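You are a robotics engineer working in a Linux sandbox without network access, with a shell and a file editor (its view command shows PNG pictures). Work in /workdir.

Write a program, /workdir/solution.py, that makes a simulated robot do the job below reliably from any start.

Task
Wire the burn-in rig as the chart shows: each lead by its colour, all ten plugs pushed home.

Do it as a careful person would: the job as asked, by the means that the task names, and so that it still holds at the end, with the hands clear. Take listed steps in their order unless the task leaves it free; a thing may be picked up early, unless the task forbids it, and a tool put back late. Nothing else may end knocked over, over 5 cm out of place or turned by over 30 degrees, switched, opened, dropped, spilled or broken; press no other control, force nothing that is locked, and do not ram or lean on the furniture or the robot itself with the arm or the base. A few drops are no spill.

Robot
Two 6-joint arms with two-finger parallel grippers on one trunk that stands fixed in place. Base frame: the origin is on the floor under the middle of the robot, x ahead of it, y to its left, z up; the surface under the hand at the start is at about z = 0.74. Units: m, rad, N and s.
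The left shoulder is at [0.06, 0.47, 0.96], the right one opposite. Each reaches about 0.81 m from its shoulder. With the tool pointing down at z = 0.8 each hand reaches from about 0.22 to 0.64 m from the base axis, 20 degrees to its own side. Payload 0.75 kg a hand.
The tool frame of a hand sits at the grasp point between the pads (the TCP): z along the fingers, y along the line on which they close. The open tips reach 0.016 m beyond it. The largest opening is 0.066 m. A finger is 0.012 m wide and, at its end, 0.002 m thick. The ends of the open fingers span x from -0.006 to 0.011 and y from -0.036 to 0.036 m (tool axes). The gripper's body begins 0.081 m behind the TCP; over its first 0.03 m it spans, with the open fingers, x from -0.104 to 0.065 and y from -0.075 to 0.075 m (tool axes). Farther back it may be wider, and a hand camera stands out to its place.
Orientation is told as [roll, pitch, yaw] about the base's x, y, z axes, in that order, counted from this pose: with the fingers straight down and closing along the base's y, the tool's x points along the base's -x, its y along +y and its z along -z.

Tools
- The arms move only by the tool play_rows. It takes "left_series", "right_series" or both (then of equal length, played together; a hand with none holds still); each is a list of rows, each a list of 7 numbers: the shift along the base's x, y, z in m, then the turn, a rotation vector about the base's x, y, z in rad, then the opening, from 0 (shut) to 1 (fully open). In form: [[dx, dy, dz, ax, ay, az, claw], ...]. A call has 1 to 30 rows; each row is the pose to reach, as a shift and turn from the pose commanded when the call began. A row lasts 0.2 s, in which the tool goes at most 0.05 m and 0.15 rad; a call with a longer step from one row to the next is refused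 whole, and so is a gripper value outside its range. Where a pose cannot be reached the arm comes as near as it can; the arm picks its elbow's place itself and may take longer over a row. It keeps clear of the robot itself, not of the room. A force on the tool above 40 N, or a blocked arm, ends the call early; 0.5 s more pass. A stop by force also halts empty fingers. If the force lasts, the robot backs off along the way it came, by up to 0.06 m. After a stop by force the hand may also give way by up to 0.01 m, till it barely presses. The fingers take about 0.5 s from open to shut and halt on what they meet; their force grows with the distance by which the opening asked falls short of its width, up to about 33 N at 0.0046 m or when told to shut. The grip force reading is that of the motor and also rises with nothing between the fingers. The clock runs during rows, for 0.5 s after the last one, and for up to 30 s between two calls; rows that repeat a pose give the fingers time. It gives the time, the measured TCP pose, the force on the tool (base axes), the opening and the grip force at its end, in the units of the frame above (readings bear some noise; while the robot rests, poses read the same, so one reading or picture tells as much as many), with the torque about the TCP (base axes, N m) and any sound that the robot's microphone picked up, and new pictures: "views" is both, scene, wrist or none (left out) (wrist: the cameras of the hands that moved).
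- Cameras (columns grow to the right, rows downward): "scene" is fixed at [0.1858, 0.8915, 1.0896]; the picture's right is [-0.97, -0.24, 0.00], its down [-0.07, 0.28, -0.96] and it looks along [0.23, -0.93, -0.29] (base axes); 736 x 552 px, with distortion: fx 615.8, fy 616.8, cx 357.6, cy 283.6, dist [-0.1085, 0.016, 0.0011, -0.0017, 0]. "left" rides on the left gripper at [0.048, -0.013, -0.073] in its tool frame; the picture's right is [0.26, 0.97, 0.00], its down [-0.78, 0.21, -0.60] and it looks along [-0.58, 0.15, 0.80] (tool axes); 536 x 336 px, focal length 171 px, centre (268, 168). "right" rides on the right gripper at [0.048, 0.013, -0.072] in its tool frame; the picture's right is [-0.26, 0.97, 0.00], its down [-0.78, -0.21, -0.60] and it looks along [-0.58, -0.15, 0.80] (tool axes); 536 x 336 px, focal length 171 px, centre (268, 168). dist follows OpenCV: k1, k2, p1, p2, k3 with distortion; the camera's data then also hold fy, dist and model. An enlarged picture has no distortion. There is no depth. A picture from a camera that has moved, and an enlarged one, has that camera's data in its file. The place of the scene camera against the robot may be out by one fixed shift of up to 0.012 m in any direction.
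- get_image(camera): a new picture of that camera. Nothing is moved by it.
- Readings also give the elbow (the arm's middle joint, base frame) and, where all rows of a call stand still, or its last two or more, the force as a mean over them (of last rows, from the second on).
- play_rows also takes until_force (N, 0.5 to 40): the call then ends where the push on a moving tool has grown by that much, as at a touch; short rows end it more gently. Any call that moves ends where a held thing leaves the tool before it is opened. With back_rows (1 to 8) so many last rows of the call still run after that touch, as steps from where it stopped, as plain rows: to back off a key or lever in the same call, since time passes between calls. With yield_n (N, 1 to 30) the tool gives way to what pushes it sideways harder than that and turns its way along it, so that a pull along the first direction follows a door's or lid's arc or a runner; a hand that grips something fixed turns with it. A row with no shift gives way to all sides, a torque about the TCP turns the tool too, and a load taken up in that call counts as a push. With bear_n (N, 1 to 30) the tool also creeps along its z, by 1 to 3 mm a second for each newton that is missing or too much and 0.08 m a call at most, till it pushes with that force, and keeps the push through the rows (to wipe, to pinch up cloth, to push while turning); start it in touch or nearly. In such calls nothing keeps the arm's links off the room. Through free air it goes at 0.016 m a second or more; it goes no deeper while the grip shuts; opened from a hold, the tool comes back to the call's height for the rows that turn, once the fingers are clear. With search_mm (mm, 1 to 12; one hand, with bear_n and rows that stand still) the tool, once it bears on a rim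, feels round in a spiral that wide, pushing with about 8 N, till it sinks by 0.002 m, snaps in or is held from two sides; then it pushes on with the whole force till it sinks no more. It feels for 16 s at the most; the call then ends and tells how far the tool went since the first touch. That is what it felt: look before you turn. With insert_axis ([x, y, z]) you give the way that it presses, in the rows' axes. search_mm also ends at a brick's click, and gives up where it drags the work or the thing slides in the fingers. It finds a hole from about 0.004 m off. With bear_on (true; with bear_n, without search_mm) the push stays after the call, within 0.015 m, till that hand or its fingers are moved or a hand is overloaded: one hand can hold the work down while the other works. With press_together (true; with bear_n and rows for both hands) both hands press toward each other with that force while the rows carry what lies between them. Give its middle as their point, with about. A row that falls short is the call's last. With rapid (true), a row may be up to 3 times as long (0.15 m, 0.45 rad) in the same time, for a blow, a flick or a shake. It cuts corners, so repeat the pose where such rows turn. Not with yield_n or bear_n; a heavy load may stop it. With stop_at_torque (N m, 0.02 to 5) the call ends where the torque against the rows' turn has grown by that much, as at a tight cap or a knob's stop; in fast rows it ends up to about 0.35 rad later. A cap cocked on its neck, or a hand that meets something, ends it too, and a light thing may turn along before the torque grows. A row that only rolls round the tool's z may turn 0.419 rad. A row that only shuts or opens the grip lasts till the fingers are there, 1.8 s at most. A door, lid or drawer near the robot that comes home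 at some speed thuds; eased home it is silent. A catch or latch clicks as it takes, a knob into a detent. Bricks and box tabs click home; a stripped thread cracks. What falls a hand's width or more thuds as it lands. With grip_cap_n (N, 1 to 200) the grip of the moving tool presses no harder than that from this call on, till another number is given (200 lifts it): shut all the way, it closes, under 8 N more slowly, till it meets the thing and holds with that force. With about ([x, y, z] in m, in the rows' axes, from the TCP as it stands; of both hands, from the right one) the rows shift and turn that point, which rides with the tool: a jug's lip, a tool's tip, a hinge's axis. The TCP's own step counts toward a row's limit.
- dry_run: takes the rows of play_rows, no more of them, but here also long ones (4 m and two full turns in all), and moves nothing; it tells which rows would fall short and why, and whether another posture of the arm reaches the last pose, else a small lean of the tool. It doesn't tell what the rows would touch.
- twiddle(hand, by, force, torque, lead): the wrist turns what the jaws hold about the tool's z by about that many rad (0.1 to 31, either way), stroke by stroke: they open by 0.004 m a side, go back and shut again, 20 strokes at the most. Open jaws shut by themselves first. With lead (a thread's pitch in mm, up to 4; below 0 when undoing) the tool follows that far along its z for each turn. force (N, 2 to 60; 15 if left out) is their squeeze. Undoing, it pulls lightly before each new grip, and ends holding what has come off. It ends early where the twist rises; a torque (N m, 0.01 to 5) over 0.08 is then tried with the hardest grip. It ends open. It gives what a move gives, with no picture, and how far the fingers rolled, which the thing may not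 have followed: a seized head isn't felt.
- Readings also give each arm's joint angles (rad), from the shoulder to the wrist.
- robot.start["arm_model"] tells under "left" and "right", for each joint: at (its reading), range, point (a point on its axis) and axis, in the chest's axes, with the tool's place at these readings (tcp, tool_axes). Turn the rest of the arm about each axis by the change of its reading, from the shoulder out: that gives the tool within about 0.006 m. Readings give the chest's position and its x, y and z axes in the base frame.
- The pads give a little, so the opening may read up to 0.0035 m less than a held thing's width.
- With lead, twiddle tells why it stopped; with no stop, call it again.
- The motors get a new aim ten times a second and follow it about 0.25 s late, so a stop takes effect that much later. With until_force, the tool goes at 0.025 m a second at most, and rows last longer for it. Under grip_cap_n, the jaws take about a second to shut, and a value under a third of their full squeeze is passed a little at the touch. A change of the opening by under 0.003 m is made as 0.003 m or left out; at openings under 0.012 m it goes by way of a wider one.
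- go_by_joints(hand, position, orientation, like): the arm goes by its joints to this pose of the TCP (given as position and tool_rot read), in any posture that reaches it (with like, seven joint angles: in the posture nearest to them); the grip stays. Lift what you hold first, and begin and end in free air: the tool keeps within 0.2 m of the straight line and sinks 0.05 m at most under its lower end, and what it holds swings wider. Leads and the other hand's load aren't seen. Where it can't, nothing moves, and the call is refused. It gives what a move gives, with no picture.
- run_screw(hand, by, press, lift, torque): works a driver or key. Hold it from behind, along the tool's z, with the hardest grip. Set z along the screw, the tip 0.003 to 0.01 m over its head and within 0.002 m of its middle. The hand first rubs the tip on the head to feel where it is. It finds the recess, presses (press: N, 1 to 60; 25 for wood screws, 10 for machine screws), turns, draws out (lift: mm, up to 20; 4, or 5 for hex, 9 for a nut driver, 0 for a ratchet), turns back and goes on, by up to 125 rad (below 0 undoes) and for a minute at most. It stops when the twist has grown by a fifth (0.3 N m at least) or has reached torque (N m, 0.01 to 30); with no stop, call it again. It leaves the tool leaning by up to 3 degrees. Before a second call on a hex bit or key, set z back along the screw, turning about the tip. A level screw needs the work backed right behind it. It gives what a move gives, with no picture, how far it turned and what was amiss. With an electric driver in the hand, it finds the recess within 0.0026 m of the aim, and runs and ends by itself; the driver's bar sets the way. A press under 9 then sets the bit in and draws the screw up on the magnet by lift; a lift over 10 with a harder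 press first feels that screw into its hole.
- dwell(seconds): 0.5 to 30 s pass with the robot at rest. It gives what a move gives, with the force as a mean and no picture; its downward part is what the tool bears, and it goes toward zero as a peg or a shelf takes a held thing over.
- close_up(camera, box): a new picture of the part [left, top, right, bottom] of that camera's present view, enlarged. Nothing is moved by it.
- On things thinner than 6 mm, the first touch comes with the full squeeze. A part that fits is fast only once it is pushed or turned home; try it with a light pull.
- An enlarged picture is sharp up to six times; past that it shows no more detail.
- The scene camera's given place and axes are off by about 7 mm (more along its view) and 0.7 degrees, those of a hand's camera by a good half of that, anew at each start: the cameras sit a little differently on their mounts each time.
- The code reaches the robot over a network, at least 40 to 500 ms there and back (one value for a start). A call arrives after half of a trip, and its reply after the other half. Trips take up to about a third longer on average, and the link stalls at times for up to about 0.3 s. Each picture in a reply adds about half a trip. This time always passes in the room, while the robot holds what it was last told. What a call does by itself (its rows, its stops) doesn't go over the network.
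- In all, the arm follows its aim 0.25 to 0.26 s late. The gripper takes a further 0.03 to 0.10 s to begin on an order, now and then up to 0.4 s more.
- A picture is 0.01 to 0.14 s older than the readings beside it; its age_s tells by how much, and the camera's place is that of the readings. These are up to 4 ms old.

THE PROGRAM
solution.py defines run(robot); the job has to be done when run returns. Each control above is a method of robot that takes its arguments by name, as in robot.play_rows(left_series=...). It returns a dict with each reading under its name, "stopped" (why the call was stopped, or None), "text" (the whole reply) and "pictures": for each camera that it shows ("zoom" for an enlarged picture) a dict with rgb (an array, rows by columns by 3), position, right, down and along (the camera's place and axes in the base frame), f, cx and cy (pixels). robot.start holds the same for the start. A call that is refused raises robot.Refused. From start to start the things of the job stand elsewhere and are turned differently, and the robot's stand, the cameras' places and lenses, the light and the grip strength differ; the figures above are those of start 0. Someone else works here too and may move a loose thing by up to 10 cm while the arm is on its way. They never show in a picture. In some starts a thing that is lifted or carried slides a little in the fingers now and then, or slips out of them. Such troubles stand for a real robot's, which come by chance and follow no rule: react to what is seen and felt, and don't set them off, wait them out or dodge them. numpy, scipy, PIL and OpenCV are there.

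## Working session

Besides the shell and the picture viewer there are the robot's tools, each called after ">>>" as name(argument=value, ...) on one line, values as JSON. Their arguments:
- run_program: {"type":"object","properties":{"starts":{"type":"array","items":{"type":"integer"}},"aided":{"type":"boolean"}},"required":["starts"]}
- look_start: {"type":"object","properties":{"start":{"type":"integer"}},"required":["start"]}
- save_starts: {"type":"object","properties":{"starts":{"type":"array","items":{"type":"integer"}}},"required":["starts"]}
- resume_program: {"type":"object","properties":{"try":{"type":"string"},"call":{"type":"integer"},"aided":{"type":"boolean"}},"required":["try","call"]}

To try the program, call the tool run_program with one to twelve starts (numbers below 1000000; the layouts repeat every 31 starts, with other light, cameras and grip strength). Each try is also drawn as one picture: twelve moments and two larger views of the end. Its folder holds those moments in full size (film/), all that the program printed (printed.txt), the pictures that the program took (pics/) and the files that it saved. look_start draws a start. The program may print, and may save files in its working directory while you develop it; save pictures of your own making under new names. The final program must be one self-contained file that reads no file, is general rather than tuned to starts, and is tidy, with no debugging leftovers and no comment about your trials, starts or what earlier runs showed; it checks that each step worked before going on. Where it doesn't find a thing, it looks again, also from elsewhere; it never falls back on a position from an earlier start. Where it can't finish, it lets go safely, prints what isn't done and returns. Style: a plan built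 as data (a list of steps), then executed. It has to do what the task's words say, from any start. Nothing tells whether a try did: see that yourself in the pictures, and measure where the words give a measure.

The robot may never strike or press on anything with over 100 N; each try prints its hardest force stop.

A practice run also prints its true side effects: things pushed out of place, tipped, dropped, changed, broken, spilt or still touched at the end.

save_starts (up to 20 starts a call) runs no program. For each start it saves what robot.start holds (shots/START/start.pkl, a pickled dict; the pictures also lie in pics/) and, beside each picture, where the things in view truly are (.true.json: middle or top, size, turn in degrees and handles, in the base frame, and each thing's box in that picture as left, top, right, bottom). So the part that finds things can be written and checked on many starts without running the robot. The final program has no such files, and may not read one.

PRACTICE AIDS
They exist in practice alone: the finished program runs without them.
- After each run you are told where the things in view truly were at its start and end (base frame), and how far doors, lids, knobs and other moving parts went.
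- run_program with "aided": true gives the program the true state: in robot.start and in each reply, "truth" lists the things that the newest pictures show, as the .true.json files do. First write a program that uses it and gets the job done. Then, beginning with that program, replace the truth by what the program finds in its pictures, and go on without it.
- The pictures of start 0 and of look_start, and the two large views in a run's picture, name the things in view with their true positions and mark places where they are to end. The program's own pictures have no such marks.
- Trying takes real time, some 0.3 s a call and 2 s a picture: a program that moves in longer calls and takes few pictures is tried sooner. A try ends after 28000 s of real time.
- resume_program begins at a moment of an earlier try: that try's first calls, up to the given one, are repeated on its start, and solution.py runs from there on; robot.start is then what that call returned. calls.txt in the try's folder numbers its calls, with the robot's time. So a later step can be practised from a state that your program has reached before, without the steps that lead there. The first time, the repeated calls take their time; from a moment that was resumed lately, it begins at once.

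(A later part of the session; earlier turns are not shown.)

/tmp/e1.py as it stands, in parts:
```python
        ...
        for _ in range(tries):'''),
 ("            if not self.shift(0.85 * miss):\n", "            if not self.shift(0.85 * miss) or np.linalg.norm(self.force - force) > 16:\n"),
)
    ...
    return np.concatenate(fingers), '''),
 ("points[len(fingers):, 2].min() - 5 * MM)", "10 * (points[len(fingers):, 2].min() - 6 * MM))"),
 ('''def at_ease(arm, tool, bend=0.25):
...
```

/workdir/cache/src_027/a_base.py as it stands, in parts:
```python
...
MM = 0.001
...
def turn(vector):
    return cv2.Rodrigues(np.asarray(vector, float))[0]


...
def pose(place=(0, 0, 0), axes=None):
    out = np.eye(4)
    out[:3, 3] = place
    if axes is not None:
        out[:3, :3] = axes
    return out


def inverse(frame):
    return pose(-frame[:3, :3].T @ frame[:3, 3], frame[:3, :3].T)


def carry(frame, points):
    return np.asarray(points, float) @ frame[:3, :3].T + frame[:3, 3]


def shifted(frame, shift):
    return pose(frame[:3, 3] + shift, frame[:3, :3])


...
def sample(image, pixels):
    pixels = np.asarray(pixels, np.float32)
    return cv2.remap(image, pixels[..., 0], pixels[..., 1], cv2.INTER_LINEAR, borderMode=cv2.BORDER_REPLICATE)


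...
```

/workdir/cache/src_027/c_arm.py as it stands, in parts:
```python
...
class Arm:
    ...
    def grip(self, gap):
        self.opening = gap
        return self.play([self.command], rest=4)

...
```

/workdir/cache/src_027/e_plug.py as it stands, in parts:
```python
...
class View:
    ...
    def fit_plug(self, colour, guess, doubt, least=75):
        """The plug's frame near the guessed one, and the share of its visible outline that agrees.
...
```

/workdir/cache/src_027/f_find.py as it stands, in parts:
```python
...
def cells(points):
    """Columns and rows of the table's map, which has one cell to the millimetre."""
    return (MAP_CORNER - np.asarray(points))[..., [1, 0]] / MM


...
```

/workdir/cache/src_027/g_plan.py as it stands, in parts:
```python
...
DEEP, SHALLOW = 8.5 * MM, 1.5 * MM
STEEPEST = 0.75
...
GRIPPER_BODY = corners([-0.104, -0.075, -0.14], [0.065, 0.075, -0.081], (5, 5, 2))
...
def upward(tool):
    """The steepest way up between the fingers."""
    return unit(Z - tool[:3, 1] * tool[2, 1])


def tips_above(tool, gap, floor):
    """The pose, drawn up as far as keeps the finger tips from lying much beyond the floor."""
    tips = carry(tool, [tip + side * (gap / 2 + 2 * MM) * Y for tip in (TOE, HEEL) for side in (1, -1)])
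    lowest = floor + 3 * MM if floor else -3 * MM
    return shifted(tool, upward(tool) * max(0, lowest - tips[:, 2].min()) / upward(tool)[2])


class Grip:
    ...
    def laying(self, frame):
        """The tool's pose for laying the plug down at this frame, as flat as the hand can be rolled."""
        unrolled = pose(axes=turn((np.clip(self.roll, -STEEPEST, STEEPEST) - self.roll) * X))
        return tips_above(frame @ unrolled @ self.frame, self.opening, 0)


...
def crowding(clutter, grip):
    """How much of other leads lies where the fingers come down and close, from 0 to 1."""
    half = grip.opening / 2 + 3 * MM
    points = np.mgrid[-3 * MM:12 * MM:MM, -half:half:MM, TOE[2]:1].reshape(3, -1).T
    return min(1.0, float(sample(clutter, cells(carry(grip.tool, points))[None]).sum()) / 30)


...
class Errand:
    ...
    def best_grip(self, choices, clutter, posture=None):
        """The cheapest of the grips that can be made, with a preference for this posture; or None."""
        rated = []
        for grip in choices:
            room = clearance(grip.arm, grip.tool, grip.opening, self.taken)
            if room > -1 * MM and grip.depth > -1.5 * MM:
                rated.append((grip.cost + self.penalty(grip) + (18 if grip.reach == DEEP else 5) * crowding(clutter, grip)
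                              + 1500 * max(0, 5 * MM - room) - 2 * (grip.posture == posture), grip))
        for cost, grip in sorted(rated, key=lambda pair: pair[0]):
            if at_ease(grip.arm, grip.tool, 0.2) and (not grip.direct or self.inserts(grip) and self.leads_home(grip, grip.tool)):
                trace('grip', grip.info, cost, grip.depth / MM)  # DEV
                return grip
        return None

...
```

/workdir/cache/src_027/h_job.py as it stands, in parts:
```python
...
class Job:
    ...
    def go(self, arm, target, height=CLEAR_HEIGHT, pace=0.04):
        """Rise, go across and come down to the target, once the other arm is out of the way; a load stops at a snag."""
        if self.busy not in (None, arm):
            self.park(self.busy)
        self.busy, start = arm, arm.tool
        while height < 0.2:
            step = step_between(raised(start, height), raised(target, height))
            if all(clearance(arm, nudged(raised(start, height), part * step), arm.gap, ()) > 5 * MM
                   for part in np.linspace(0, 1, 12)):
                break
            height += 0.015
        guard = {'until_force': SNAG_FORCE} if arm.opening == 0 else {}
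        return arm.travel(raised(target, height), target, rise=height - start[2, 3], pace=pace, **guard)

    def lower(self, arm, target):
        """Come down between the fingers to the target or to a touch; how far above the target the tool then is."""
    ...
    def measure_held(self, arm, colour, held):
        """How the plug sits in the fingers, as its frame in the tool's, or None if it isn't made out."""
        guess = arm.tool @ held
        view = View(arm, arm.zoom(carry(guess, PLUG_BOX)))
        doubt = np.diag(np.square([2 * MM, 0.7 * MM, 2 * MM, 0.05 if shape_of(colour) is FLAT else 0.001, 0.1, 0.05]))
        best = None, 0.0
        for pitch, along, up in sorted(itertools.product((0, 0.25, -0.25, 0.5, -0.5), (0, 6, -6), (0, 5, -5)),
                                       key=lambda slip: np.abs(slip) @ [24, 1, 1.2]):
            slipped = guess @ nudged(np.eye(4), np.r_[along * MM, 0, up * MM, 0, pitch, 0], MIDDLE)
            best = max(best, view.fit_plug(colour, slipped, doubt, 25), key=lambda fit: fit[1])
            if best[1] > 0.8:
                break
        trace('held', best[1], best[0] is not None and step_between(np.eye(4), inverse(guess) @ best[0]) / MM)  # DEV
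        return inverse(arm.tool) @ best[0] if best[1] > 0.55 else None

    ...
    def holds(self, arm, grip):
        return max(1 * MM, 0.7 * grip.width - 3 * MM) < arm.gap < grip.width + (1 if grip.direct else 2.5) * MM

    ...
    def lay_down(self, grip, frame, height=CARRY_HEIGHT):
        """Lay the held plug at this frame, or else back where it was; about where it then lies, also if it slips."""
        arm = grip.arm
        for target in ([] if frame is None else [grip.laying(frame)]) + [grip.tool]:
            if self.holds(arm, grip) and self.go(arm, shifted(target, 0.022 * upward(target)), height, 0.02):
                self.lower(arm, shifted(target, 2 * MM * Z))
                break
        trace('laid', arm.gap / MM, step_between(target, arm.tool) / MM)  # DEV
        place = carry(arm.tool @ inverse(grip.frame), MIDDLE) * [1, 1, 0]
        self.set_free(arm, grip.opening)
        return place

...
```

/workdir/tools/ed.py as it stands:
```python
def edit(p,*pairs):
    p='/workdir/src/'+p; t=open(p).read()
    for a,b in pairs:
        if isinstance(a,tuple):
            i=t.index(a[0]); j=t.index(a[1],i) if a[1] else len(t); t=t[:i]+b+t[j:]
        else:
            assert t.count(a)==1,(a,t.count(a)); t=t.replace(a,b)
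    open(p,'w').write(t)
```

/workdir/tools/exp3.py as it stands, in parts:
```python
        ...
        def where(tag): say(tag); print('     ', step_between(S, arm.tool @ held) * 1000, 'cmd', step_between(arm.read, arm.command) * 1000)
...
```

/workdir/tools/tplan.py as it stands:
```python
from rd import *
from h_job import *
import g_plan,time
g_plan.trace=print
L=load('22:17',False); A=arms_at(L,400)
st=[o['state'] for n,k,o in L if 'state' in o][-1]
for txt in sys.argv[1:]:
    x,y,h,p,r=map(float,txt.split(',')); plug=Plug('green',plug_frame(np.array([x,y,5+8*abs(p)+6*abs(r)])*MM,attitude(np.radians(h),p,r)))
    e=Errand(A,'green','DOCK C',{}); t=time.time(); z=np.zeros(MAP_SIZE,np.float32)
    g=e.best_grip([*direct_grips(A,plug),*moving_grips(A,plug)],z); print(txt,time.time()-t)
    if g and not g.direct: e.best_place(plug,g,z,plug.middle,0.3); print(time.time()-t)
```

```bash
cd /workdir/tools; sed -i 's/min() - 6 \* MM))"/min() - 7 * MM))"/; s/np.linalg.norm(self.force - force) > 16/np.linalg.norm(self.force) > 20/; /^        force = self.force$/d' /tmp/e1.py; cat >> /tmp/e1.py <<'EOF'
edit('h_job.py',
 ("arm.gap, ()) > 5 * MM", "arm.gap, self.seated) > 5 * MM"),
 ('''            best = max(best, view.fit_plug(colour, slipped, doubt, 25), key=lambda fit: fit[1])
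            if best[1] > 0.8:''','''            frame, share = view.fit_plug(colour, slipped, doubt, 25)
            best = max(best, (frame, share - 0.07 * any((pitch, along, up))), key=lambda fit: fit[1])
            if best[1] > 0.77:'''),
 ("return inverse(arm.tool) @ best[0] if best[1] > 0.55 else None","return inverse(arm.tool) @ best[0] if best[1] > 0.52 else None"),
 ('''        for target in ([] if frame is None else [grip.laying(frame)]) + [grip.tool]:
            if self.holds(arm, grip) and self.go(arm, shifted(target, 0.022 * upward(target)), height, 0.02):
                self.lower(arm, shifted(target, 2 * MM * Z))
                break
''','''        for target in ([] if frame is None else [grip.laying(frame)]) + [grip.tool]:
            if self.holds(arm, grip) and self.go(arm, shifted(target, 0.022 * upward(target)), height, 0.02):
                self.lower(arm, shifted(target, 2 * MM * Z))
                break
            height = 0
'''),
)
EOF
PYTHONPATH=. python /tmp/e1.py; cd ..; grep -n "def crowding" -A8 src/g_plan.py; grep -n "def settle" -A12 src/c_arm.py; grep -v -E "spot|sight|label|held|PROBE|near|push|chart" runs/027_start1/trace.txt | sed -n '/TRY yellow DOCK B/,/SEATED DOCK B/p' | cut -c1-200
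```

```text
131:def crowding(clutter, grip):
132-    """How much of other leads lies where the fingers come down and close, from 0 to 1."""
133-    half = grip.opening / 2 + 3 * MM
134-    points = np.mgrid[-3 * MM:12 * MM:MM, -half:half:MM, TOE[2]:1].reshape(3, -1).T
135-    return min(1.0, float(sample(clutter, cells(carry(grip.tool, points))[None]).sum()) / 30)
136-
137-
138-def can_insert(arm, frame, gap, socket, taken, room=2.5 * MM, bend=0.22):
139-    """Whether a hand whose pose in the plug's frame is this one can push it into the socket."""
148:    def settle(self, target, within=1.0 * MM, tries=4):
149-        """Correct the command until the soft joints have brought the tool to the target, unless it meets something."""
150-        for _ in range(tries):
151-            miss = step_between(self.tool, target)
152-            if np.linalg.norm(miss[:3]) < within and np.linalg.norm(miss[3:]) < within / 0.06:
153-                return True
154-            if not self.shift(0.85 * miss) or np.linalg.norm(self.force) > 20:
155-                return False
156-        return False
157-
158-    def push(self, pushes, in_line):
159-        """Push along the rig's x with one (force, rocking turn) after another while in_line() holds; whether it snapped.
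160-
 363 #168 TRY yellow DOCK B
 383 #204 grip (left relay 50.00 0.00 0 -0.43 7.00 8.50) 16.80 5.78
 383 #204 place 2.79 ([-60. 330. 6.] 0.00)
 388 #206 close 0.97 [ 0.1 0.7 -0.3] 5.51 -0.00 0.00 0.00
 388 #206 grip (left relay 21.00 0.40 0 0 12.00 1.50) 15.14 1.50
 388 #206 GRIP [-23. 390.8 5.5] 35.13 0.00 0.00 (left relay 21.00 0.40 0 0 12.00 1.50)
 388 #206 place 2.51 ([-60. 315. 6.] 0.00)
 403 #206 lowered [ 0.8 -1.2 -0.5 -5.4 -3. -5.4]
 405 #206 gripped 18.90 -0.49 [ 0.6 -1. -1.2 -5.7 -6.1 1.6]
 419 #206 STOP stopped in row 2 (left hand): the force on the tool passed its limit at 41 N (the readings are from after the stop); the commanded pose is now the measured one
 420 #206 laid 18.80 [ 4.4 -11.8 23.6 -4.8 -25. -30.4]
 424 #206 TRY yellow DOCK B
 434 #232 grip (left relay 21.00 0.40 0 -0.11 12.00 1.50) 17.53 1.50
 434 #232 place 3.07 ([-60. 240. 6.] 0.00)
 439 #234 close 0.75 [-3.8 -9.7 14.8] 20.78 -0.06 0.97 1.42
 439 #234 grip (left relay 39.00 0.49 0 -2.16 7.00 8.50) 13.76 8.50
 439 #234 GRIP [-32.3 373.8 20.8] 44.43 0.97 1.42 (left relay 39.00 0.49 0 -2.16 7.00 8.50)
 439 #234 place inf False
 439 #234 NOT PICKED True
 439 #234 TRY yellow DOCK B
 452 #240 grip (left relay 50.00 0.29 0 -0.66 7.00 8.50) 16.21 8.50
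 452 #240 place 5.99 ([-165. 195. 6.] -90.00)
 457 #242 close 0.80 [0.2 2.5 5.3] 15.76 -0.06 0.53 0.00
 457 #242 grip (left relay 21.00 0.66 0 -0.11 12.00 1.50) 20.40 1.50
 457 #242 GRIP [-30.7 383.6 15.8] 48.58 0.53 0.00 (left relay 21.00 0.66 0 -0.11 12.00 1.50)
 457 #242 place 3.32 ([-60. 285. 6.] 45.00)
 468 #242 lowered [ 0.7 -0.9 -1.4 0.4 -3.3 -3.1]
 471 #242 gripped 5.70 -1.48 [-5. -2.7 -3.2 8.7 17.6 -7.4]
 474 #242 NOT PICKED True
 474 #242 TRY yellow DOCK B
 478 #253 grip (left relay 50.00 0.18 0 0.00 12.00 8.50) 13.00 8.50
 478 #253 place 2.65 ([-60. 315. 6.] 0.00)
 481 #255 place 2.63 ([-60. 315. 6.] 0.00)
 486 #257 close 0.86 [ 0.5 -0. -4.2] 7.60 0.00 0.00 0.00
 486 #257 grip (left relay 50.00 0.00 0 0.00 12.00 8.50) 11.00 8.50
 486 #257 GRIP [-29.6 382.4 7.6] 45.68 0.00 0.00 (left relay 50.00 0.00 0 0.00 12.00 8.50)
 486 #257 place 2.64 ([-60. 315. 6.] 0.00)
 501 #257 lowered [ 1.2 -0.7 -0.9 1.4 -2.6 -2. ]
 503 #257 gripped 0.80 -0.93 [ 1.2 -1.9 -1.6 -6. -4.6 -6.8]
 506 #257 NOT PICKED True
 506 #257 TRY yellow DOCK B
 510 #271 NO GRIP ([-32.6 384.3 6.2] 28.57 0.00 0.00)
 516 #275 grip (left relay 14.00 0 0 0 16.00 8.50) 2.15 5.00
 516 #275 TUG 23 [-0. 0.4 0. ] ([-82.7 355.6 14.4] (left relay 14.00 0 0 0 16.00 8.50)) [-111.8 232.3 2. ]
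 538 #275 lowered [ 0.8 -0.5 -0.7 -5.2 -4.9 4.7]
 540 #275 gripped 1.50 0.00 [-0.3 0.9 -0.5 3.4 1.9 3.6]
 553 #275 laid 1.50 [ 2.1 -2.1 1.3 -8.9 -8.7 -3.4]
 556 #275 TRY yellow DOCK B
 566 #296 grip (left direct 14.00 0.45 0.00 0.00 12.00 8.50) 0.08 8.50
 572 #298 close 0.98 [ 0.2 -0.1 0.3] 6.30 -0.00 0.00 0.00
 572 #298 grip (left direct 14.00 0.45 0.00 0.00 12.00 8.50) -1.92 8.50
 572 #298 GRIP [-56.6 266.7 6.3] 13.60 0.00 0.00 (left direct 14.00 0.45 0.00 0.00 12.00 8.50)
 585 #298 lowered [-2.6 0.8 -0.9 4.4 1.4 4.5]
 587 #298 gripped 18.80 -0.88 [-3.3 1.3 -0.8 8.7 6.1 1.2]
 627 #315 HEARD snap
 629 #315 snap [ 0.9 -0.1 -0.4 4.5 -3.8 -1.1]
 632 #315 SEATED DOCK B
```

```bash
cd /workdir/tools; cat > /tmp/e2.py <<'EOF'
from ed import edit
edit('g_plan.py',
 ('''    return min(1.0, float(sample(clutter, cells(carry(grip.tool, points))[None]).sum()) / 30)''',
  '''    weights = np.where((abs(points[:, 1]) < grip.width / 2) | (grip.reach == DEEP), 1, 0.2)
    return min(1.0, sample(clutter, cells(carry(grip.tool, points))[None])[0] @ weights / 30)'''),
 ("(18 if grip.reach == DEEP else 5) * crowding(clutter, grip)", "18 * crowding(clutter, grip)"),
)
EOF
PYTHONPATH=. python /tmp/e2.py; python tplan.py -100,300,0,0,0 -30,380,45,0.97,1.42 -200,-100,170,0,0 -150,100,90,0.3,0.5 | cut -c1-200; cd ..; sh dev.sh
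```

```text
grip ('left', 'relay', 14.0, 0.0, 0, 0, 12.0, 8.5) 8.0 8.0
-100,300,0,0,0 0.6852474212646484
place 3.8186582094320087 (array([-120.,   75.,    6.]), -45.0)
3.5463061332702637
grip ('left', 'relay', 39.0, np.float64(0.685), 0, np.float64(-1.42), 12.0, 8.5) 12.1 8.5
-30,380,45,0.97,1.42 0.3881714344024658
place inf False
1.1616325378417969
grip ('right', 'direct', 14.0, 0.2, 0.0, 0.0, 12.0, 8.5) 1.92 8.0
-200,-100,170,0,0 1.0984961986541748
grip ('right', 'direct', 14.0, 0.45, 0.0, 0.0, 12.0, 8.5) 0.08000000000000007 7.766889996540364
-150,100,90,0.3,0.5 0.7404594421386719
```

```bash
cd /workdir/tools; cat > /tmp/e3.py <<'EOF'
from ed import edit
edit('g_plan.py',
 ('''        unrolled = pose(axes=turn((np.clip(self.roll, -STEEPEST, STEEPEST) - self.roll) * X))
        return tips_above(frame @ unrolled @ self.frame, self.opening, 0)
''','''        for steepest in np.linspace(STEEPEST, 0, 4):
            unrolled = pose(axes=turn((np.clip(self.roll, -steepest, steepest) - self.roll) * X))
            tool = tips_above(frame @ unrolled @ self.frame, self.opening, 0)
            if carry(tool, GRIPPER_BODY)[:, 2].min() > 10 * MM:
                break
        return tool
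'''),
)
EOF
PYTHONPATH=. python /tmp/e3.py; python tplan.py -30,380,45,0.97,1.42 -100,-200,120,0.5,-0.9 | cut -c1-200; cd ..; sh dev.sh
```

```text
grip ('left', 'relay', 39.0, np.float64(0.685), 0, np.float64(-1.42), 12.0, 8.5) 12.1 8.5
-30,380,45,0.97,1.42 0.45279407501220703
place 6.77056706498015 (array([-120.,  105.,    6.]), 45.0)
5.252132892608643
grip ('right', 'relay', 14.0, np.float64(0.25), 0, 1.3707963267948966, 12.0, 8.5) 11.41238898038469 8.5
-100,-200,120,0.5,-0.9 0.3698313236236572
place 2.3913902171065438 (array([-180., -180.,    6.]), 90.0)
0.7039062976837158
```

>>> run_program(starts=[9,13,18,19,20,21,22,23,24,25,26,27])

```text
start 9: the program ran to its end; ended at 1171 s after 776 calls; force stops 1, the hardest at 41 N; side effects: none; picture: runs/028_start9/film.png
truly, at the start (base frame, m): red lead middle [0.376, 0.158, 0.743]; red plug middle [0.341, 0.427, 0.746], turned 8.0 degrees; red plug middle [0.416, -0.11, 0.746], turned -175.0 degrees; yellow lead middle [0.437, -0.045, 0.743]; yellow plug middle [0.443, 0.186, 0.746], turned -1.0 degrees; yellow plug middle [0.431, -0.277, 0.746], turned 179.0 degrees; green lead middle [0.242, -0.002, 0.743]; green plug middle [0.242, 0.269, 0.746], turned 0.0 degrees; green plug middle [0.242, -0.274, 0.746], turned -180.0 degrees; blue lead middle [0.404, -0.021, 0.743]; blue plug middle [0.435, 0.248, 0.746], turned -8.0 degrees; blue plug middle [0.364, -0.289, 0.746], turned 175.0 degrees; white lead middle [0.377, -0.052, 0.742]; white plug middle [0.337, 0.301, 0.746], turned 7.0 degrees; white plug middle [0.421, -0.403, 0.746], turned -175.0 degrees
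truly, at the end (base frame, m): red lead middle [0.337, 0.147, 0.751]; red plug middle [0.443, 0.285, 0.77], turned -91.0 degrees; red plug middle [0.443, 0.0, 0.77], turned -89.0 degrees; yellow lead middle [0.355, 0.065, 0.757]; yellow plug middle [0.443, 0.175, 0.77], turned -89.0 degrees; yellow plug middle [0.443, 0.084, 0.77], turned -90.0 degrees; green lead middle [0.304, -0.115, 0.752]; green plug middle [0.443, -0.042, 0.771], turned -91.0 degrees; green plug middle [0.443, -0.175, 0.77], turned -89.0 degrees; blue lead middle [0.368, -0.074, 0.756]; blue plug middle [0.443, 0.043, 0.77], turned -91.0 degrees; blue plug middle [0.443, -0.285, 0.77], turned -91.0 degrees; white lead middle [0.367, 0.105, 0.749]; white plug middle [0.443, 0.385, 0.77], turned 91.0 degrees; white plug middle [0.444, -0.084, 0.77], turned -90.0 degrees
10 of 10 plugs are home.

start 13: the program ran to its end; ended at 1163 s after 715 calls; force stops 0; side effects: none; picture: runs/028_start13/film.png
truly, at the start (base frame, m): red lead middle [0.301, 0.073, 0.743]; red plug middle [0.315, 0.344, 0.746], turned -3.0 degrees; red plug middle [0.286, -0.198, 0.746], turned 177.0 degrees; yellow lead middle [0.383, -0.026, 0.744]; yellow plug middle [0.402, 0.204, 0.746], turned -3.0 degrees; yellow plug middle [0.336, -0.251, 0.746], turned 158.0 degrees; green lead middle [0.239, -0.066, 0.743]; green plug middle [0.25, 0.205, 0.746], turned -2.0 degrees; green plug middle [0.227, -0.338, 0.746], turned 178.0 degrees; blue lead middle [0.412, -0.137, 0.743]; blue plug middle [0.43, 0.131, 0.746], turned 6.0 degrees; blue plug middle [0.38, -0.406, 0.746], turned 176.0 degrees; white lead middle [0.402, -0.048, 0.743]; white plug middle [0.36, 0.306, 0.746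], turned 7.0 degrees; white plug middle [0.452, -0.401, 0.746], turned -173.0 degrees
truly, at the end (base frame, m): red lead middle [0.366, 0.051, 0.754]; red plug middle [0.442, 0.234, 0.77], turned -87.0 degrees; red plug middle [0.442, -0.051, 0.771], turned -86.0 degrees; yellow lead middle [0.374, 0.027, 0.755]; yellow plug middle [0.443, 0.125, 0.769], turned -90.0 degrees; yellow plug middle [0.443, 0.034, 0.77], turned -91.0 degrees; green lead middle [0.305, -0.147, 0.753]; green plug middle [0.443, -0.092, 0.77], turned -91.0 degrees; green plug middle [0.443, -0.225, 0.77], turned -90.0 degrees; blue lead middle [0.402, -0.166, 0.749]; blue plug middle [0.443, -0.007, 0.77], turned -92.0 degrees; blue plug middle [0.443, -0.335, 0.77], turned -90.0 degrees; white lead middle [0.395, 0.053, 0.75]; white plug middle [0.444, 0.335, 0.77], turned 91.0 degrees; white plug middle [0.443, -0.134, 0.77], turned -90.0 degrees
10 of 10 plugs are home.

start 18: the program ran to its end; ended at 1168 s after 656 calls; force stops 0; side effects: none; picture: runs/028_start18/film.png
truly, at the start (base frame, m): red lead middle [0.324, 0.119, 0.743]; red plug middle [0.304, 0.39, 0.746], turned 4.0 degrees; red plug middle [0.345, -0.152, 0.746], turned -176.0 degrees; yellow lead middle [0.459, 0.142, 0.743]; yellow plug middle [0.468, 0.374, 0.746], turned -2.0 degrees; yellow plug middle [0.45, -0.089, 0.746], turned 178.0 degrees; green lead middle [0.271, 0.053, 0.743]; green plug middle [0.287, 0.324, 0.746], turned -3.0 degrees; green plug middle [0.255, -0.218, 0.746], turned 177.0 degrees; blue lead middle [0.42, 0.054, 0.743]; blue plug middle [0.428, 0.325, 0.746], turned -5.0 degrees; blue plug middle [0.424, -0.218, 0.746], turned -178.0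 degrees; white lead middle [0.389, 0.116, 0.742]; white plug middle [0.412, 0.472, 0.746], turned -4.0 degrees; white plug middle [0.367, -0.24, 0.746], turned 176.0 degrees
truly, at the end (base frame, m): red lead middle [0.377, 0.219, 0.751]; red plug middle [0.493, 0.385, 0.77], turned -90.0 degrees; red plug middle [0.493, 0.1, 0.77], turned -89.0 degrees; yellow lead middle [0.406, 0.253, 0.761]; yellow plug middle [0.493, 0.275, 0.77], turned -89.0 degrees; yellow plug middle [0.493, 0.184, 0.769], turned -90.0 degrees; green lead middle [0.358, 0.014, 0.753]; green plug middle [0.493, 0.059, 0.77], turned -92.0 degrees; green plug middle [0.493, -0.075, 0.77], turned -89.0 degrees; blue lead middle [0.393, 0.005, 0.751]; blue plug middle [0.492, 0.144, 0.77], turned -95.0 degrees; blue plug middle [0.493, -0.185, 0.77], turned -90.0 degrees; white lead middle [0.384, 0.208, 0.75]; white plug middle [0.494, 0.485, 0.77], turned -91.0 degrees; white plug middle [0.493, 0.017, 0.77], turned -91.0 degrees
10 of 10 plugs are home.

start 19: the program ran to its end; ended at 1141 s after 730 calls; force stops 0; side effects: none; picture: runs/028_start19/film.png
truly, at the start (base frame, m): red lead middle [0.276, 0.072, 0.743]; red plug middle [0.262, 0.343, 0.746], turned 3.0 degrees; red plug middle [0.29, -0.199, 0.746], turned -177.0 degrees; yellow lead middle [0.419, 0.037, 0.744]; yellow plug middle [0.425, 0.264, 0.746], turned -5.0 degrees; yellow plug middle [0.371, -0.183, 0.746], turned 166.0 degrees; green plug middle [0.221, 0.347, 0.746], turned -1.0 degrees; green plug middle [0.214, -0.196, 0.746], turned 179.0 degrees; blue lead middle [0.352, -0.095, 0.744]; blue plug middle [0.433, 0.158, 0.748], turned -29.0 degrees; blue plug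 middle [0.313, -0.361, 0.746], turned 168.0 degrees; white lead middle [0.384, 0.032, 0.742]; white plug middle [0.347, 0.385, 0.746], turned 7.0 degrees; white plug middle [0.429, -0.32, 0.746], turned -176.0 degrees
truly, at the end (base frame, m): red lead middle [0.319, 0.187, 0.751]; red plug middle [0.443, 0.335, 0.77], turned -89.0 degrees; red plug middle [0.443, 0.05, 0.77], turned -89.0 degrees; yellow lead middle [0.337, 0.148, 0.753]; yellow plug middle [0.443, 0.225, 0.77], turned -90.0 degrees; yellow plug middle [0.443, 0.134, 0.77], turned -88.0 degrees; green lead middle [0.314, -0.028, 0.753]; green plug middle [0.443, 0.009, 0.77], turned -91.0 degrees; green plug middle [0.443, -0.125, 0.77], turned -90.0 degrees; blue lead middle [0.326, -0.066, 0.751]; blue plug middle [0.443, 0.092, 0.77], turned -90.0 degrees; blue plug middle [0.443, -0.235, 0.77], turned -91.0 degrees; white lead middle [0.384, 0.153, 0.749]; white plug middle [0.444, -0.034, 0.77], turned -89.0 degrees
10 of 10 plugs are home.

start 20: the program ran to its end; ended at 1501 s after 828 calls; force stops 0; side effects: none; picture: runs/028_start20/film.png
truly, at the start (base frame, m): red lead middle [0.251, -0.062, 0.743]; red plug middle [0.301, 0.205, 0.746], turned -10.0 degrees; red plug middle [0.202, -0.329, 0.746], turned 170.0 degrees; yellow lead middle [0.421, -0.069, 0.743]; yellow plug middle [0.425, 0.163, 0.746], turned -1.0 degrees; yellow plug middle [0.417, -0.3, 0.746], turned 179.0 degrees; green lead middle [0.381, -0.262, 0.745]; green plug middle [0.381, 0.008, 0.752], turned 7.0 degrees; green plug middle [0.355, -0.532, 0.746], turned 173.0 degrees; blue lead middle [0.384, -0.162, 0.743]; blue plug middle [0.357, 0.108, 0.746], turned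 7.0 degrees; blue plug middle [0.401, -0.433, 0.746], turned -175.0 degrees; white lead middle [0.354, -0.103, 0.742]; white plug middle [0.391, 0.237, 0.746], turned 16.0 degrees; white plug middle [0.314, -0.449, 0.746], turned 174.0 degrees
truly, at the end (base frame, m): red lead middle [0.319, 0.038, 0.753]; red plug middle [0.443, 0.185, 0.77], turned -91.0 degrees; red plug middle [0.443, -0.1, 0.77], turned -89.0 degrees; yellow lead middle [0.357, 0.099, 0.756]; yellow plug middle [0.353, 0.216, 0.746], turned 20.0 degrees; yellow plug middle [0.443, -0.016, 0.77], turned -90.0 degrees; green lead middle [0.357, -0.136, 0.754]; green plug middle [0.443, -0.141, 0.77], turned -93.0 degrees; green plug middle [0.443, -0.274, 0.77], turned -91.0 degrees; blue lead middle [0.33, -0.211, 0.752]; blue plug middle [0.443, -0.058, 0.77], turned -91.0 degrees; blue plug middle [0.443, -0.385, 0.77], turned -90.0 degrees; white lead middle [0.342, 0.004, 0.75]; white plug middle [0.444, 0.285, 0.77], turned -89.0 degrees; white plug middle [0.443, -0.184, 0.77], turned -89.0 degrees
CAP 9

start 21: the program ran to its end; ended at 1087 s after 683 calls; force stops 0; side effects: none; picture: runs/028_start21/film.png
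truly, at the start (base frame, m): red lead middle [0.269, 0.068, 0.743]; red plug middle [0.322, 0.334, 0.746], turned -12.0 degrees; red plug middle [0.215, -0.198, 0.746], turned 169.0 degrees; yellow lead middle [0.414, 0.029, 0.743]; yellow plug middle [0.419, 0.26, 0.746], turned -1.0 degrees; yellow plug middle [0.409, -0.203, 0.746], turned 179.0 degrees; green lead middle [0.252, -0.032, 0.743]; green plug middle [0.266, 0.202, 0.746], turned -42.0 degrees; green plug middle [0.231, -0.267, 0.746], turned 141.0 degrees; blue lead middle [0.386, -0.195, 0.743]; blue plug middle [0.348, 0.074, 0.748], turned 6.0 degrees; blue plug middle [0.42, -0.465, 0.746], turned -174.0 degrees; white lead middle [0.343, -0.049, 0.742]; white plug middle [0.375, 0.306, 0.746], turned -5.0 degrees; white plug middle [0.311, -0.404, 0.746], turned 175.0 degrees
truly, at the end (base frame, m): red lead middle [0.318, 0.089, 0.752]; red plug middle [0.443, 0.235, 0.77], turned -90.0 degrees; red plug middle [0.443, -0.05, 0.77], turned -90.0 degrees; yellow lead middle [0.348, 0.038, 0.761]; yellow plug middle [0.443, 0.125, 0.77], turned -91.0 degrees; yellow plug middle [0.443, 0.033, 0.77], turned -88.0 degrees; green lead middle [0.332, -0.094, 0.763]; green plug middle [0.443, -0.092, 0.77], turned -90.0 degrees; green plug middle [0.443, -0.224, 0.77], turned -92.0 degrees; blue lead middle [0.327, -0.167, 0.75]; blue plug middle [0.443, -0.008, 0.77], turned -89.0 degrees; blue plug middle [0.443, -0.335, 0.77], turned -90.0 degrees; white lead middle [0.306, 0.085, 0.749]; white plug middle [0.444, 0.335, 0.77], turned -90.0 degrees; white plug middle [0.444, -0.134, 0.77], turned -90.0 degrees
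10 of 10 plugs are home.

start 22: the program ran to its end; ended at 1208 s after 732 calls; force stops 0; side effects: none; picture: runs/028_start22/film.png
truly, at the start (base frame, m): red lead middle [0.38, 0.044, 0.743]; red plug middle [0.421, 0.312, 0.746], turned -6.0 degrees; red plug middle [0.328, -0.223, 0.746], turned 166.0 degrees; yellow lead middle [0.478, 0.06, 0.743]; yellow plug middle [0.496, 0.291, 0.746], turned -4.0 degrees; yellow plug middle [0.465, -0.17, 0.746], turned 176.0 degrees; green lead middle [0.395, -0.038, 0.743]; green plug middle [0.467, 0.222, 0.746], turned -14.0 degrees; green plug middle [0.334, -0.302, 0.746], turned 164.0 degrees; blue lead middle [0.427, -0.183, 0.744]; blue plug middle [0.493, 0.076, 0.746], turned -15.0 degrees; blue plug middle [0.395, -0.449, 0.746], turned -177.0 degrees; white lead middle [0.414, 0.041, 0.743]; white plug middle [0.352, 0.392, 0.746], turned 10.0 degrees; white plug middle [0.468, -0.312, 0.746], turned -173.0 degrees
truly, at the end (base frame, m): red lead middle [0.367, 0.092, 0.753]; red plug middle [0.492, 0.234, 0.769], turned -86.0 degrees; red plug middle [0.493, -0.05, 0.77], turned -89.0 degrees; yellow lead middle [0.422, 0.037, 0.753]; yellow plug middle [0.493, 0.126, 0.77], turned -91.0 degrees; yellow plug middle [0.493, 0.034, 0.77], turned -89.0 degrees; green lead middle [0.429, -0.098, 0.756]; green plug middle [0.493, -0.091, 0.77], turned -91.0 degrees; green plug middle [0.493, -0.225, 0.77], turned -90.0 degrees; blue lead middle [0.409, -0.139, 0.755]; blue plug middle [0.493, -0.008, 0.769], turned -89.0 degrees; blue plug middle [0.493, -0.334, 0.77], turned -91.0 degrees; white lead middle [0.365, 0.082, 0.748]; white plug middle [0.492, 0.335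, 0.77], turned -90.0 degrees; white plug middle [0.493, -0.134, 0.77], turned -89.0 degrees
10 of 10 plugs are home.

start 23: the program ran to its end; ended at 1320 s after 748 calls; force stops 0; side effects: none; picture: runs/028_start23/film.png
truly, at the start (base frame, m): red lead middle [0.294, 0.079, 0.743]; red plug middle [0.334, 0.346, 0.746], turned -10.0 degrees; red plug middle [0.254, -0.189, 0.746], turned 171.0 degrees; yellow lead middle [0.463, 0.137, 0.743]; yellow plug middle [0.475, 0.368, 0.746], turned -2.0 degrees; yellow plug middle [0.456, -0.094, 0.746], turned 178.0 degrees; green lead middle [0.3, -0.036, 0.743]; green plug middle [0.34, 0.23, 0.746], turned 1.0 degrees; green plug middle [0.255, -0.304, 0.746], turned 173.0 degrees; blue lead middle [0.435, -0.09, 0.743]; blue plug middle [0.474, 0.179, 0.748], turned -8.0 degrees; blue plug middle [0.398, -0.359, 0.746], turned 172.0 degrees; white lead middle [0.491, 0.147, 0.742]; white plug middle [0.502, 0.503, 0.746], turned -4.0 degrees; white plug middle [0.46, -0.204, 0.746], turned 165.0 degrees
truly, at the end (base frame, m): red lead middle [0.368, 0.19, 0.752]; red plug middle [0.493, 0.335, 0.77], turned -90.0 degrees; red plug middle [0.493, 0.05, 0.77], turned -90.0 degrees; yellow lead middle [0.389, 0.176, 0.754]; yellow plug middle [0.493, 0.226, 0.77], turned -92.0 degrees; yellow plug middle [0.493, 0.134, 0.77], turned -89.0 degrees; green lead middle [0.387, -0.113, 0.755]; green plug middle [0.493, 0.008, 0.77], turned -89.0 degrees; green plug middle [0.493, -0.125, 0.77], turned -90.0 degrees; blue lead middle [0.381, -0.055, 0.75]; blue plug middle [0.493, 0.092, 0.769], turned -90.0 degrees; blue plug middle [0.493, -0.235, 0.77], turned -91.0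 degrees; white lead middle [0.39, 0.191, 0.75]; white plug middle [0.493, 0.435, 0.77], turned -90.0 degrees; white plug middle [0.493, -0.034, 0.77], turned -90.0 degrees
10 of 10 plugs are home.

start 24: the program ran to its end; ended at 971 s after 616 calls; force stops 0; side effects: none; picture: runs/028_start24/film.png
truly, at the start (base frame, m): red lead middle [0.282, 0.09, 0.743]; red plug middle [0.317, 0.359, 0.746], turned -7.0 degrees; red plug middle [0.268, -0.179, 0.746], turned -175.0 degrees; yellow lead middle [0.428, 0.049, 0.743]; yellow plug middle [0.434, 0.28, 0.746], turned -1.0 degrees; yellow plug middle [0.426, -0.183, 0.748], turned -180.0 degrees; green lead middle [0.222, 0.012, 0.743]; green plug middle [0.204, 0.283, 0.746], turned 4.0 degrees; green plug middle [0.244, -0.259, 0.746], turned -172.0 degrees; blue lead middle [0.391, -0.176, 0.743]; blue plug middle [0.358, 0.093, 0.746], turned 8.0 degrees; blue plug middle [0.43, -0.445, 0.746], turned -168.0 degrees; white lead middle [0.401, -0.076, 0.743]; white plug middle [0.348, 0.276, 0.746], turned 10.0 degrees; white plug middle [0.443, -0.43, 0.746], turned -164.0 degrees
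truly, at the end (base frame, m): red lead middle [0.317, 0.094, 0.752]; red plug middle [0.443, 0.235, 0.77], turned -90.0 degrees; red plug middle [0.443, -0.05, 0.77], turned -90.0 degrees; yellow lead middle [0.322, 0.063, 0.755]; yellow plug middle [0.442, 0.125, 0.77], turned -90.0 degrees; yellow plug middle [0.443, 0.034, 0.77], turned -89.0 degrees; green lead middle [0.305, -0.143, 0.752]; green plug middle [0.443, -0.092, 0.77], turned -91.0 degrees; green plug middle [0.443, -0.225, 0.77], turned -90.0 degrees; blue lead middle [0.343, -0.139, 0.752]; blue plug middle [0.443, -0.007, 0.77], turned -92.0 degrees; blue plug middle [0.443, -0.334, 0.77], turned -93.0 degrees; white lead middle [0.369, 0.038, 0.75]; white plug middle [0.444, 0.335, 0.77], turned 91.0 degrees; white plug middle [0.444, -0.134, 0.77], turned -89.0 degrees
10 of 10 plugs are home.

start 25: the program ran to its end; ended at 1102 s after 649 calls; force stops 0; side effects: none; picture: runs/028_start25/film.png
truly, at the start (base frame, m): red lead middle [0.277, 0.011, 0.743]; red plug middle [0.242, 0.279, 0.746], turned 9.0 degrees; red plug middle [0.273, -0.259, 0.746], turned 172.0 degrees; yellow lead middle [0.434, 0.156, 0.743]; yellow plug middle [0.433, 0.387, 0.746], turned 0.0 degrees; yellow plug middle [0.434, -0.076, 0.746], turned -180.0 degrees; green lead middle [0.279, -0.108, 0.743]; green plug middle [0.236, 0.159, 0.746], turned 10.0 degrees; green plug middle [0.308, -0.378, 0.749], turned -177.0 degrees; blue lead middle [0.367, -0.082, 0.743]; blue plug middle [0.355, 0.186, 0.746], turned 0.0 degrees; blue plug middle [0.386, -0.35, 0.746], turned -179.0 degrees; white lead middle [0.367, -0.099, 0.743]; white plug middle [0.444, 0.249, 0.746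], turned -10.0 degrees; white plug middle [0.304, -0.448, 0.746], turned 168.0 degrees
truly, at the end (base frame, m): red lead middle [0.318, 0.15, 0.751]; red plug middle [0.443, 0.285, 0.77], turned -90.0 degrees; red plug middle [0.443, 0.001, 0.77], turned -93.0 degrees; yellow lead middle [0.363, 0.177, 0.762]; yellow plug middle [0.443, 0.175, 0.77], turned -91.0 degrees; yellow plug middle [0.443, 0.083, 0.769], turned -88.0 degrees; green lead middle [0.351, -0.043, 0.759]; green plug middle [0.443, -0.042, 0.77], turned -90.0 degrees; green plug middle [0.443, -0.175, 0.77], turned -89.0 degrees; blue lead middle [0.326, -0.115, 0.75]; blue plug middle [0.443, 0.042, 0.77], turned -90.0 degrees; blue plug middle [0.443, -0.284, 0.77], turned -91.0 degrees; white lead middle [0.376, 0.089, 0.752]; white plug middle [0.444, 0.384, 0.77], turned 92.0 degrees; white plug middle [0.444, -0.084, 0.77], turned -91.0 degrees
10 of 10 plugs are home.

start 26: the program ran to its end; ended at 1502 s after 823 calls; force stops 1, the hardest at 40 N; side effects: none; picture: runs/028_start26/film.png
truly, at the start (base frame, m): red lead middle [0.225, 0.025, 0.743]; red plug middle [0.199, 0.295, 0.746], turned 5.0 degrees; red plug middle [0.251, -0.246, 0.746], turned -175.0 degrees; yellow lead middle [0.379, 0.048, 0.743]; yellow plug middle [0.388, 0.279, 0.746], turned -2.0 degrees; yellow plug middle [0.369, -0.183, 0.746], turned 178.0 degrees; green lead middle [0.189, -0.106, 0.743]; green plug middle [0.193, -0.377, 0.746], turned -179.0 degrees; blue lead middle [0.307, -0.072, 0.743]; blue plug middle [0.297, 0.199, 0.746], turned 2.0 degrees; blue plug middle [0.317, -0.344, 0.746], turned -178.0 degrees; white lead middle [0.328, 0.005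, 0.742]; white plug middle [0.295, 0.36, 0.746], turned 5.0 degrees; white plug middle [0.36, -0.35, 0.746], turned -175.0 degrees
truly, at the end (base frame, m): red lead middle [0.268, 0.09, 0.753]; red plug middle [0.393, 0.235, 0.77], turned -90.0 degrees; red plug middle [0.393, -0.05, 0.77], turned -91.0 degrees; yellow lead middle [0.346, 0.148, 0.753]; yellow plug middle [0.393, 0.125, 0.77], turned -90.0 degrees; yellow plug middle [0.393, 0.034, 0.77], turned -90.0 degrees; blue lead middle [0.276, -0.162, 0.752]; blue plug middle [0.393, -0.008, 0.77], turned -90.0 degrees; white lead middle [0.265, 0.074, 0.75]; white plug middle [0.394, 0.335, 0.77], turned -90.0 degrees; white plug middle [0.392, -0.134, 0.77], turned -89.0 degrees
CAP 8

start 27: the program ran to its end; ended at 1095 s after 639 calls; force stops 0; side effects: none; picture: runs/028_start27/film.png
truly, at the start (base frame, m): red lead middle [0.398, 0.118, 0.744]; red plug middle [0.357, 0.386, 0.746], turned 8.0 degrees; red plug middle [0.438, -0.15, 0.75], turned -175.0 degrees; yellow lead middle [0.395, 0.008, 0.744]; yellow plug middle [0.397, 0.239, 0.746], turned 3.0 degrees; yellow plug middle [0.392, -0.224, 0.746], turned 180.0 degrees; green lead middle [0.293, -0.181, 0.743]; green plug middle [0.267, 0.089, 0.746], turned 5.0 degrees; green plug middle [0.319, -0.452, 0.746], turned -175.0 degrees; blue lead middle [0.443, -0.161, 0.743]; blue plug middle [0.448, 0.11, 0.746], turned -1.0 degrees; blue plug middle [0.437, -0.433, 0.746], turned 179.0 degrees; white lead middle [0.416, -0.165, 0.742]; white plug middle [0.435, 0.19, 0.746], turned 1.0 degrees; white plug middle [0.395, -0.521, 0.746], turned 177.0 degrees
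truly, at the end (base frame, m): red lead middle [0.318, 0.099, 0.752]; red plug middle [0.443, 0.235, 0.77], turned -90.0 degrees; red plug middle [0.443, -0.05, 0.769], turned -90.0 degrees; yellow lead middle [0.329, 0.065, 0.759]; yellow plug middle [0.443, 0.125, 0.77], turned -91.0 degrees; yellow plug middle [0.443, 0.033, 0.77], turned -86.0 degrees; green lead middle [0.304, -0.164, 0.751]; green plug middle [0.443, -0.092, 0.769], turned -89.0 degrees; green plug middle [0.443, -0.225, 0.77], turned -90.0 degrees; blue lead middle [0.405, -0.188, 0.75]; blue plug middle [0.443, -0.008, 0.77], turned -91.0 degrees; blue plug middle [0.443, -0.335, 0.77], turned -90.0 degrees; white lead middle [0.364, 0.072, 0.757]; white plug middle [0.444, 0.335, 0.77], turned -90.0 degrees; white plug middle [0.444, -0.134, 0.769], turned -90.0 degrees
10 of 10 plugs are home.
```

```bash
cd /workdir; python tools/stat.py 28
```

```text
9 1167s  y>DB:r(6.0)d+ b>S2:r(6.0)d+ y>S1:r(6.0)d+ r>S3:d+ w>SDC:d+ b>DD:d+ r>DA:d+ w>PDC:d+ g>DC:r(20.0)d+ g>S4:r(20.3)r(5.3)dnFBnBn!d+
13 1159s  w>SDC:rd+ b>S2:r(5.8)r(5.0)d(19.4)+ y>DB:d+ b>DD:d+ w>PDC:d+ y>S1:d+ r>DA:d+ r>S3:rr(4.8)r(6.1)d+ g>S4:r(20.0)d+ g>DC:GTr(20.2)d+
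18 1162s  y>S1:rd+ b>S2:d+ y>DB:d+ b>DD:d+ w>SDC:rr(13.3)rd+ w>PDC:d+ r>S3:d+ r>DA:d+ g>S4:d+ g>DC:r(5.3)d+
19 1136s  b>S2:r(1.9)d+ w>SDC:d+ y>DB:r(5.1)d+ y>S1:rd+ w>PDC:d+ b>DD:d+ r>S3:rd+ r>DA:rd+ g>S4:r(5.4)d+ g>DC:GT(1.9)r(2.9)d+
20 1498s  b>DD:d+ g>S4:d+ y>S1:r(19.8)Sd+ b>S2:d+ y>DB:r(3.2)?T(1.6)r(5.8)rrrrrrrrr[F] g>DC:r(6.1)d+ w>SDC:d+ w>PDC:d+ r>S3:r(2.2)d+ r>DA:d+[F]
21 1083s  b>DD:d+ y>DB:r(19.5)d+ y>S1:rd+ b>S2:d^xrd+ r>DA:d+ w>SDC:d+ w>PDC:d+ g>S4:rd+ g>DC:r(6.3)d+ r>S3:rxr(5.6)d+
22 1204s  b>S2:r(0.0)xr(2.7)rd+ y>DB:d+ g>S4:rr(5.3)d+ y>S1:rrr(20.8)d+ w>SDC:d+ r>DA:d+ b>DD:d+ w>PDC:d+ g>DC:d+ r>S3:d+
23 1315s  w>PDC:rd+ b>S2:r(2.3)d+ y>DB:r(5.2)d+ w>SDC:rd+ y>S1:d+ b>DD:d+ g>S4:r(0.0)xr(0.0)xr(0.0)xGT(2.0)rd+ g>DC:rd+ r>S3:rd+ r>DA:d+
24 967s  b>DD:rd+ y>S1:r(5.4)d+ w>SDC:d+ b>S2:d+ y>DB:rd+ w>PDC:d+ r>DA:d+ r>S3:d+ g>S4:r(6.1)d+ g>DC:rd+
25 1098s  y>S1:r(6.1)r(6.1)d+ b>DD:d+ b>S2:d+ y>DB:r(6.3)d+ g>DC:r(5.8)d+ w>SDC:d+ w>PDC:d+ r>S3:d+ r>DA:d+ g>S4:GT(2.1)r(2.2)d+
26 1498s  y>DB:r(5.8)d+ y>S1:r(6.5)d+ w>SDC:d+ b>DD:d+ b>S2:d+ w>PDC:d+ r>S3:r(0.0)xr^xr(0.0)xGT(0.0)rd+ r>DA:r(5.8)Fr(0.0)xr(0.0)xr(2.7)d+ g>DC:GTGTr(0.0)xGTGTGTGTGTGTGTGTGT[F] g>S4:GTGTGTGTGTGTGTGTGTGTGTGT[F][F][F]
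27 1090s  b>S2:GTr(0.0)xr(6.1)d+ r>S3:r(0.0)xr(2.0)d+ b>DD:d+ y>DB:d+ w>SDC:d+ y>S1:d+ g>DC:d+ g>S4:d+ w>PDC:rd+ r>DA:d+
```

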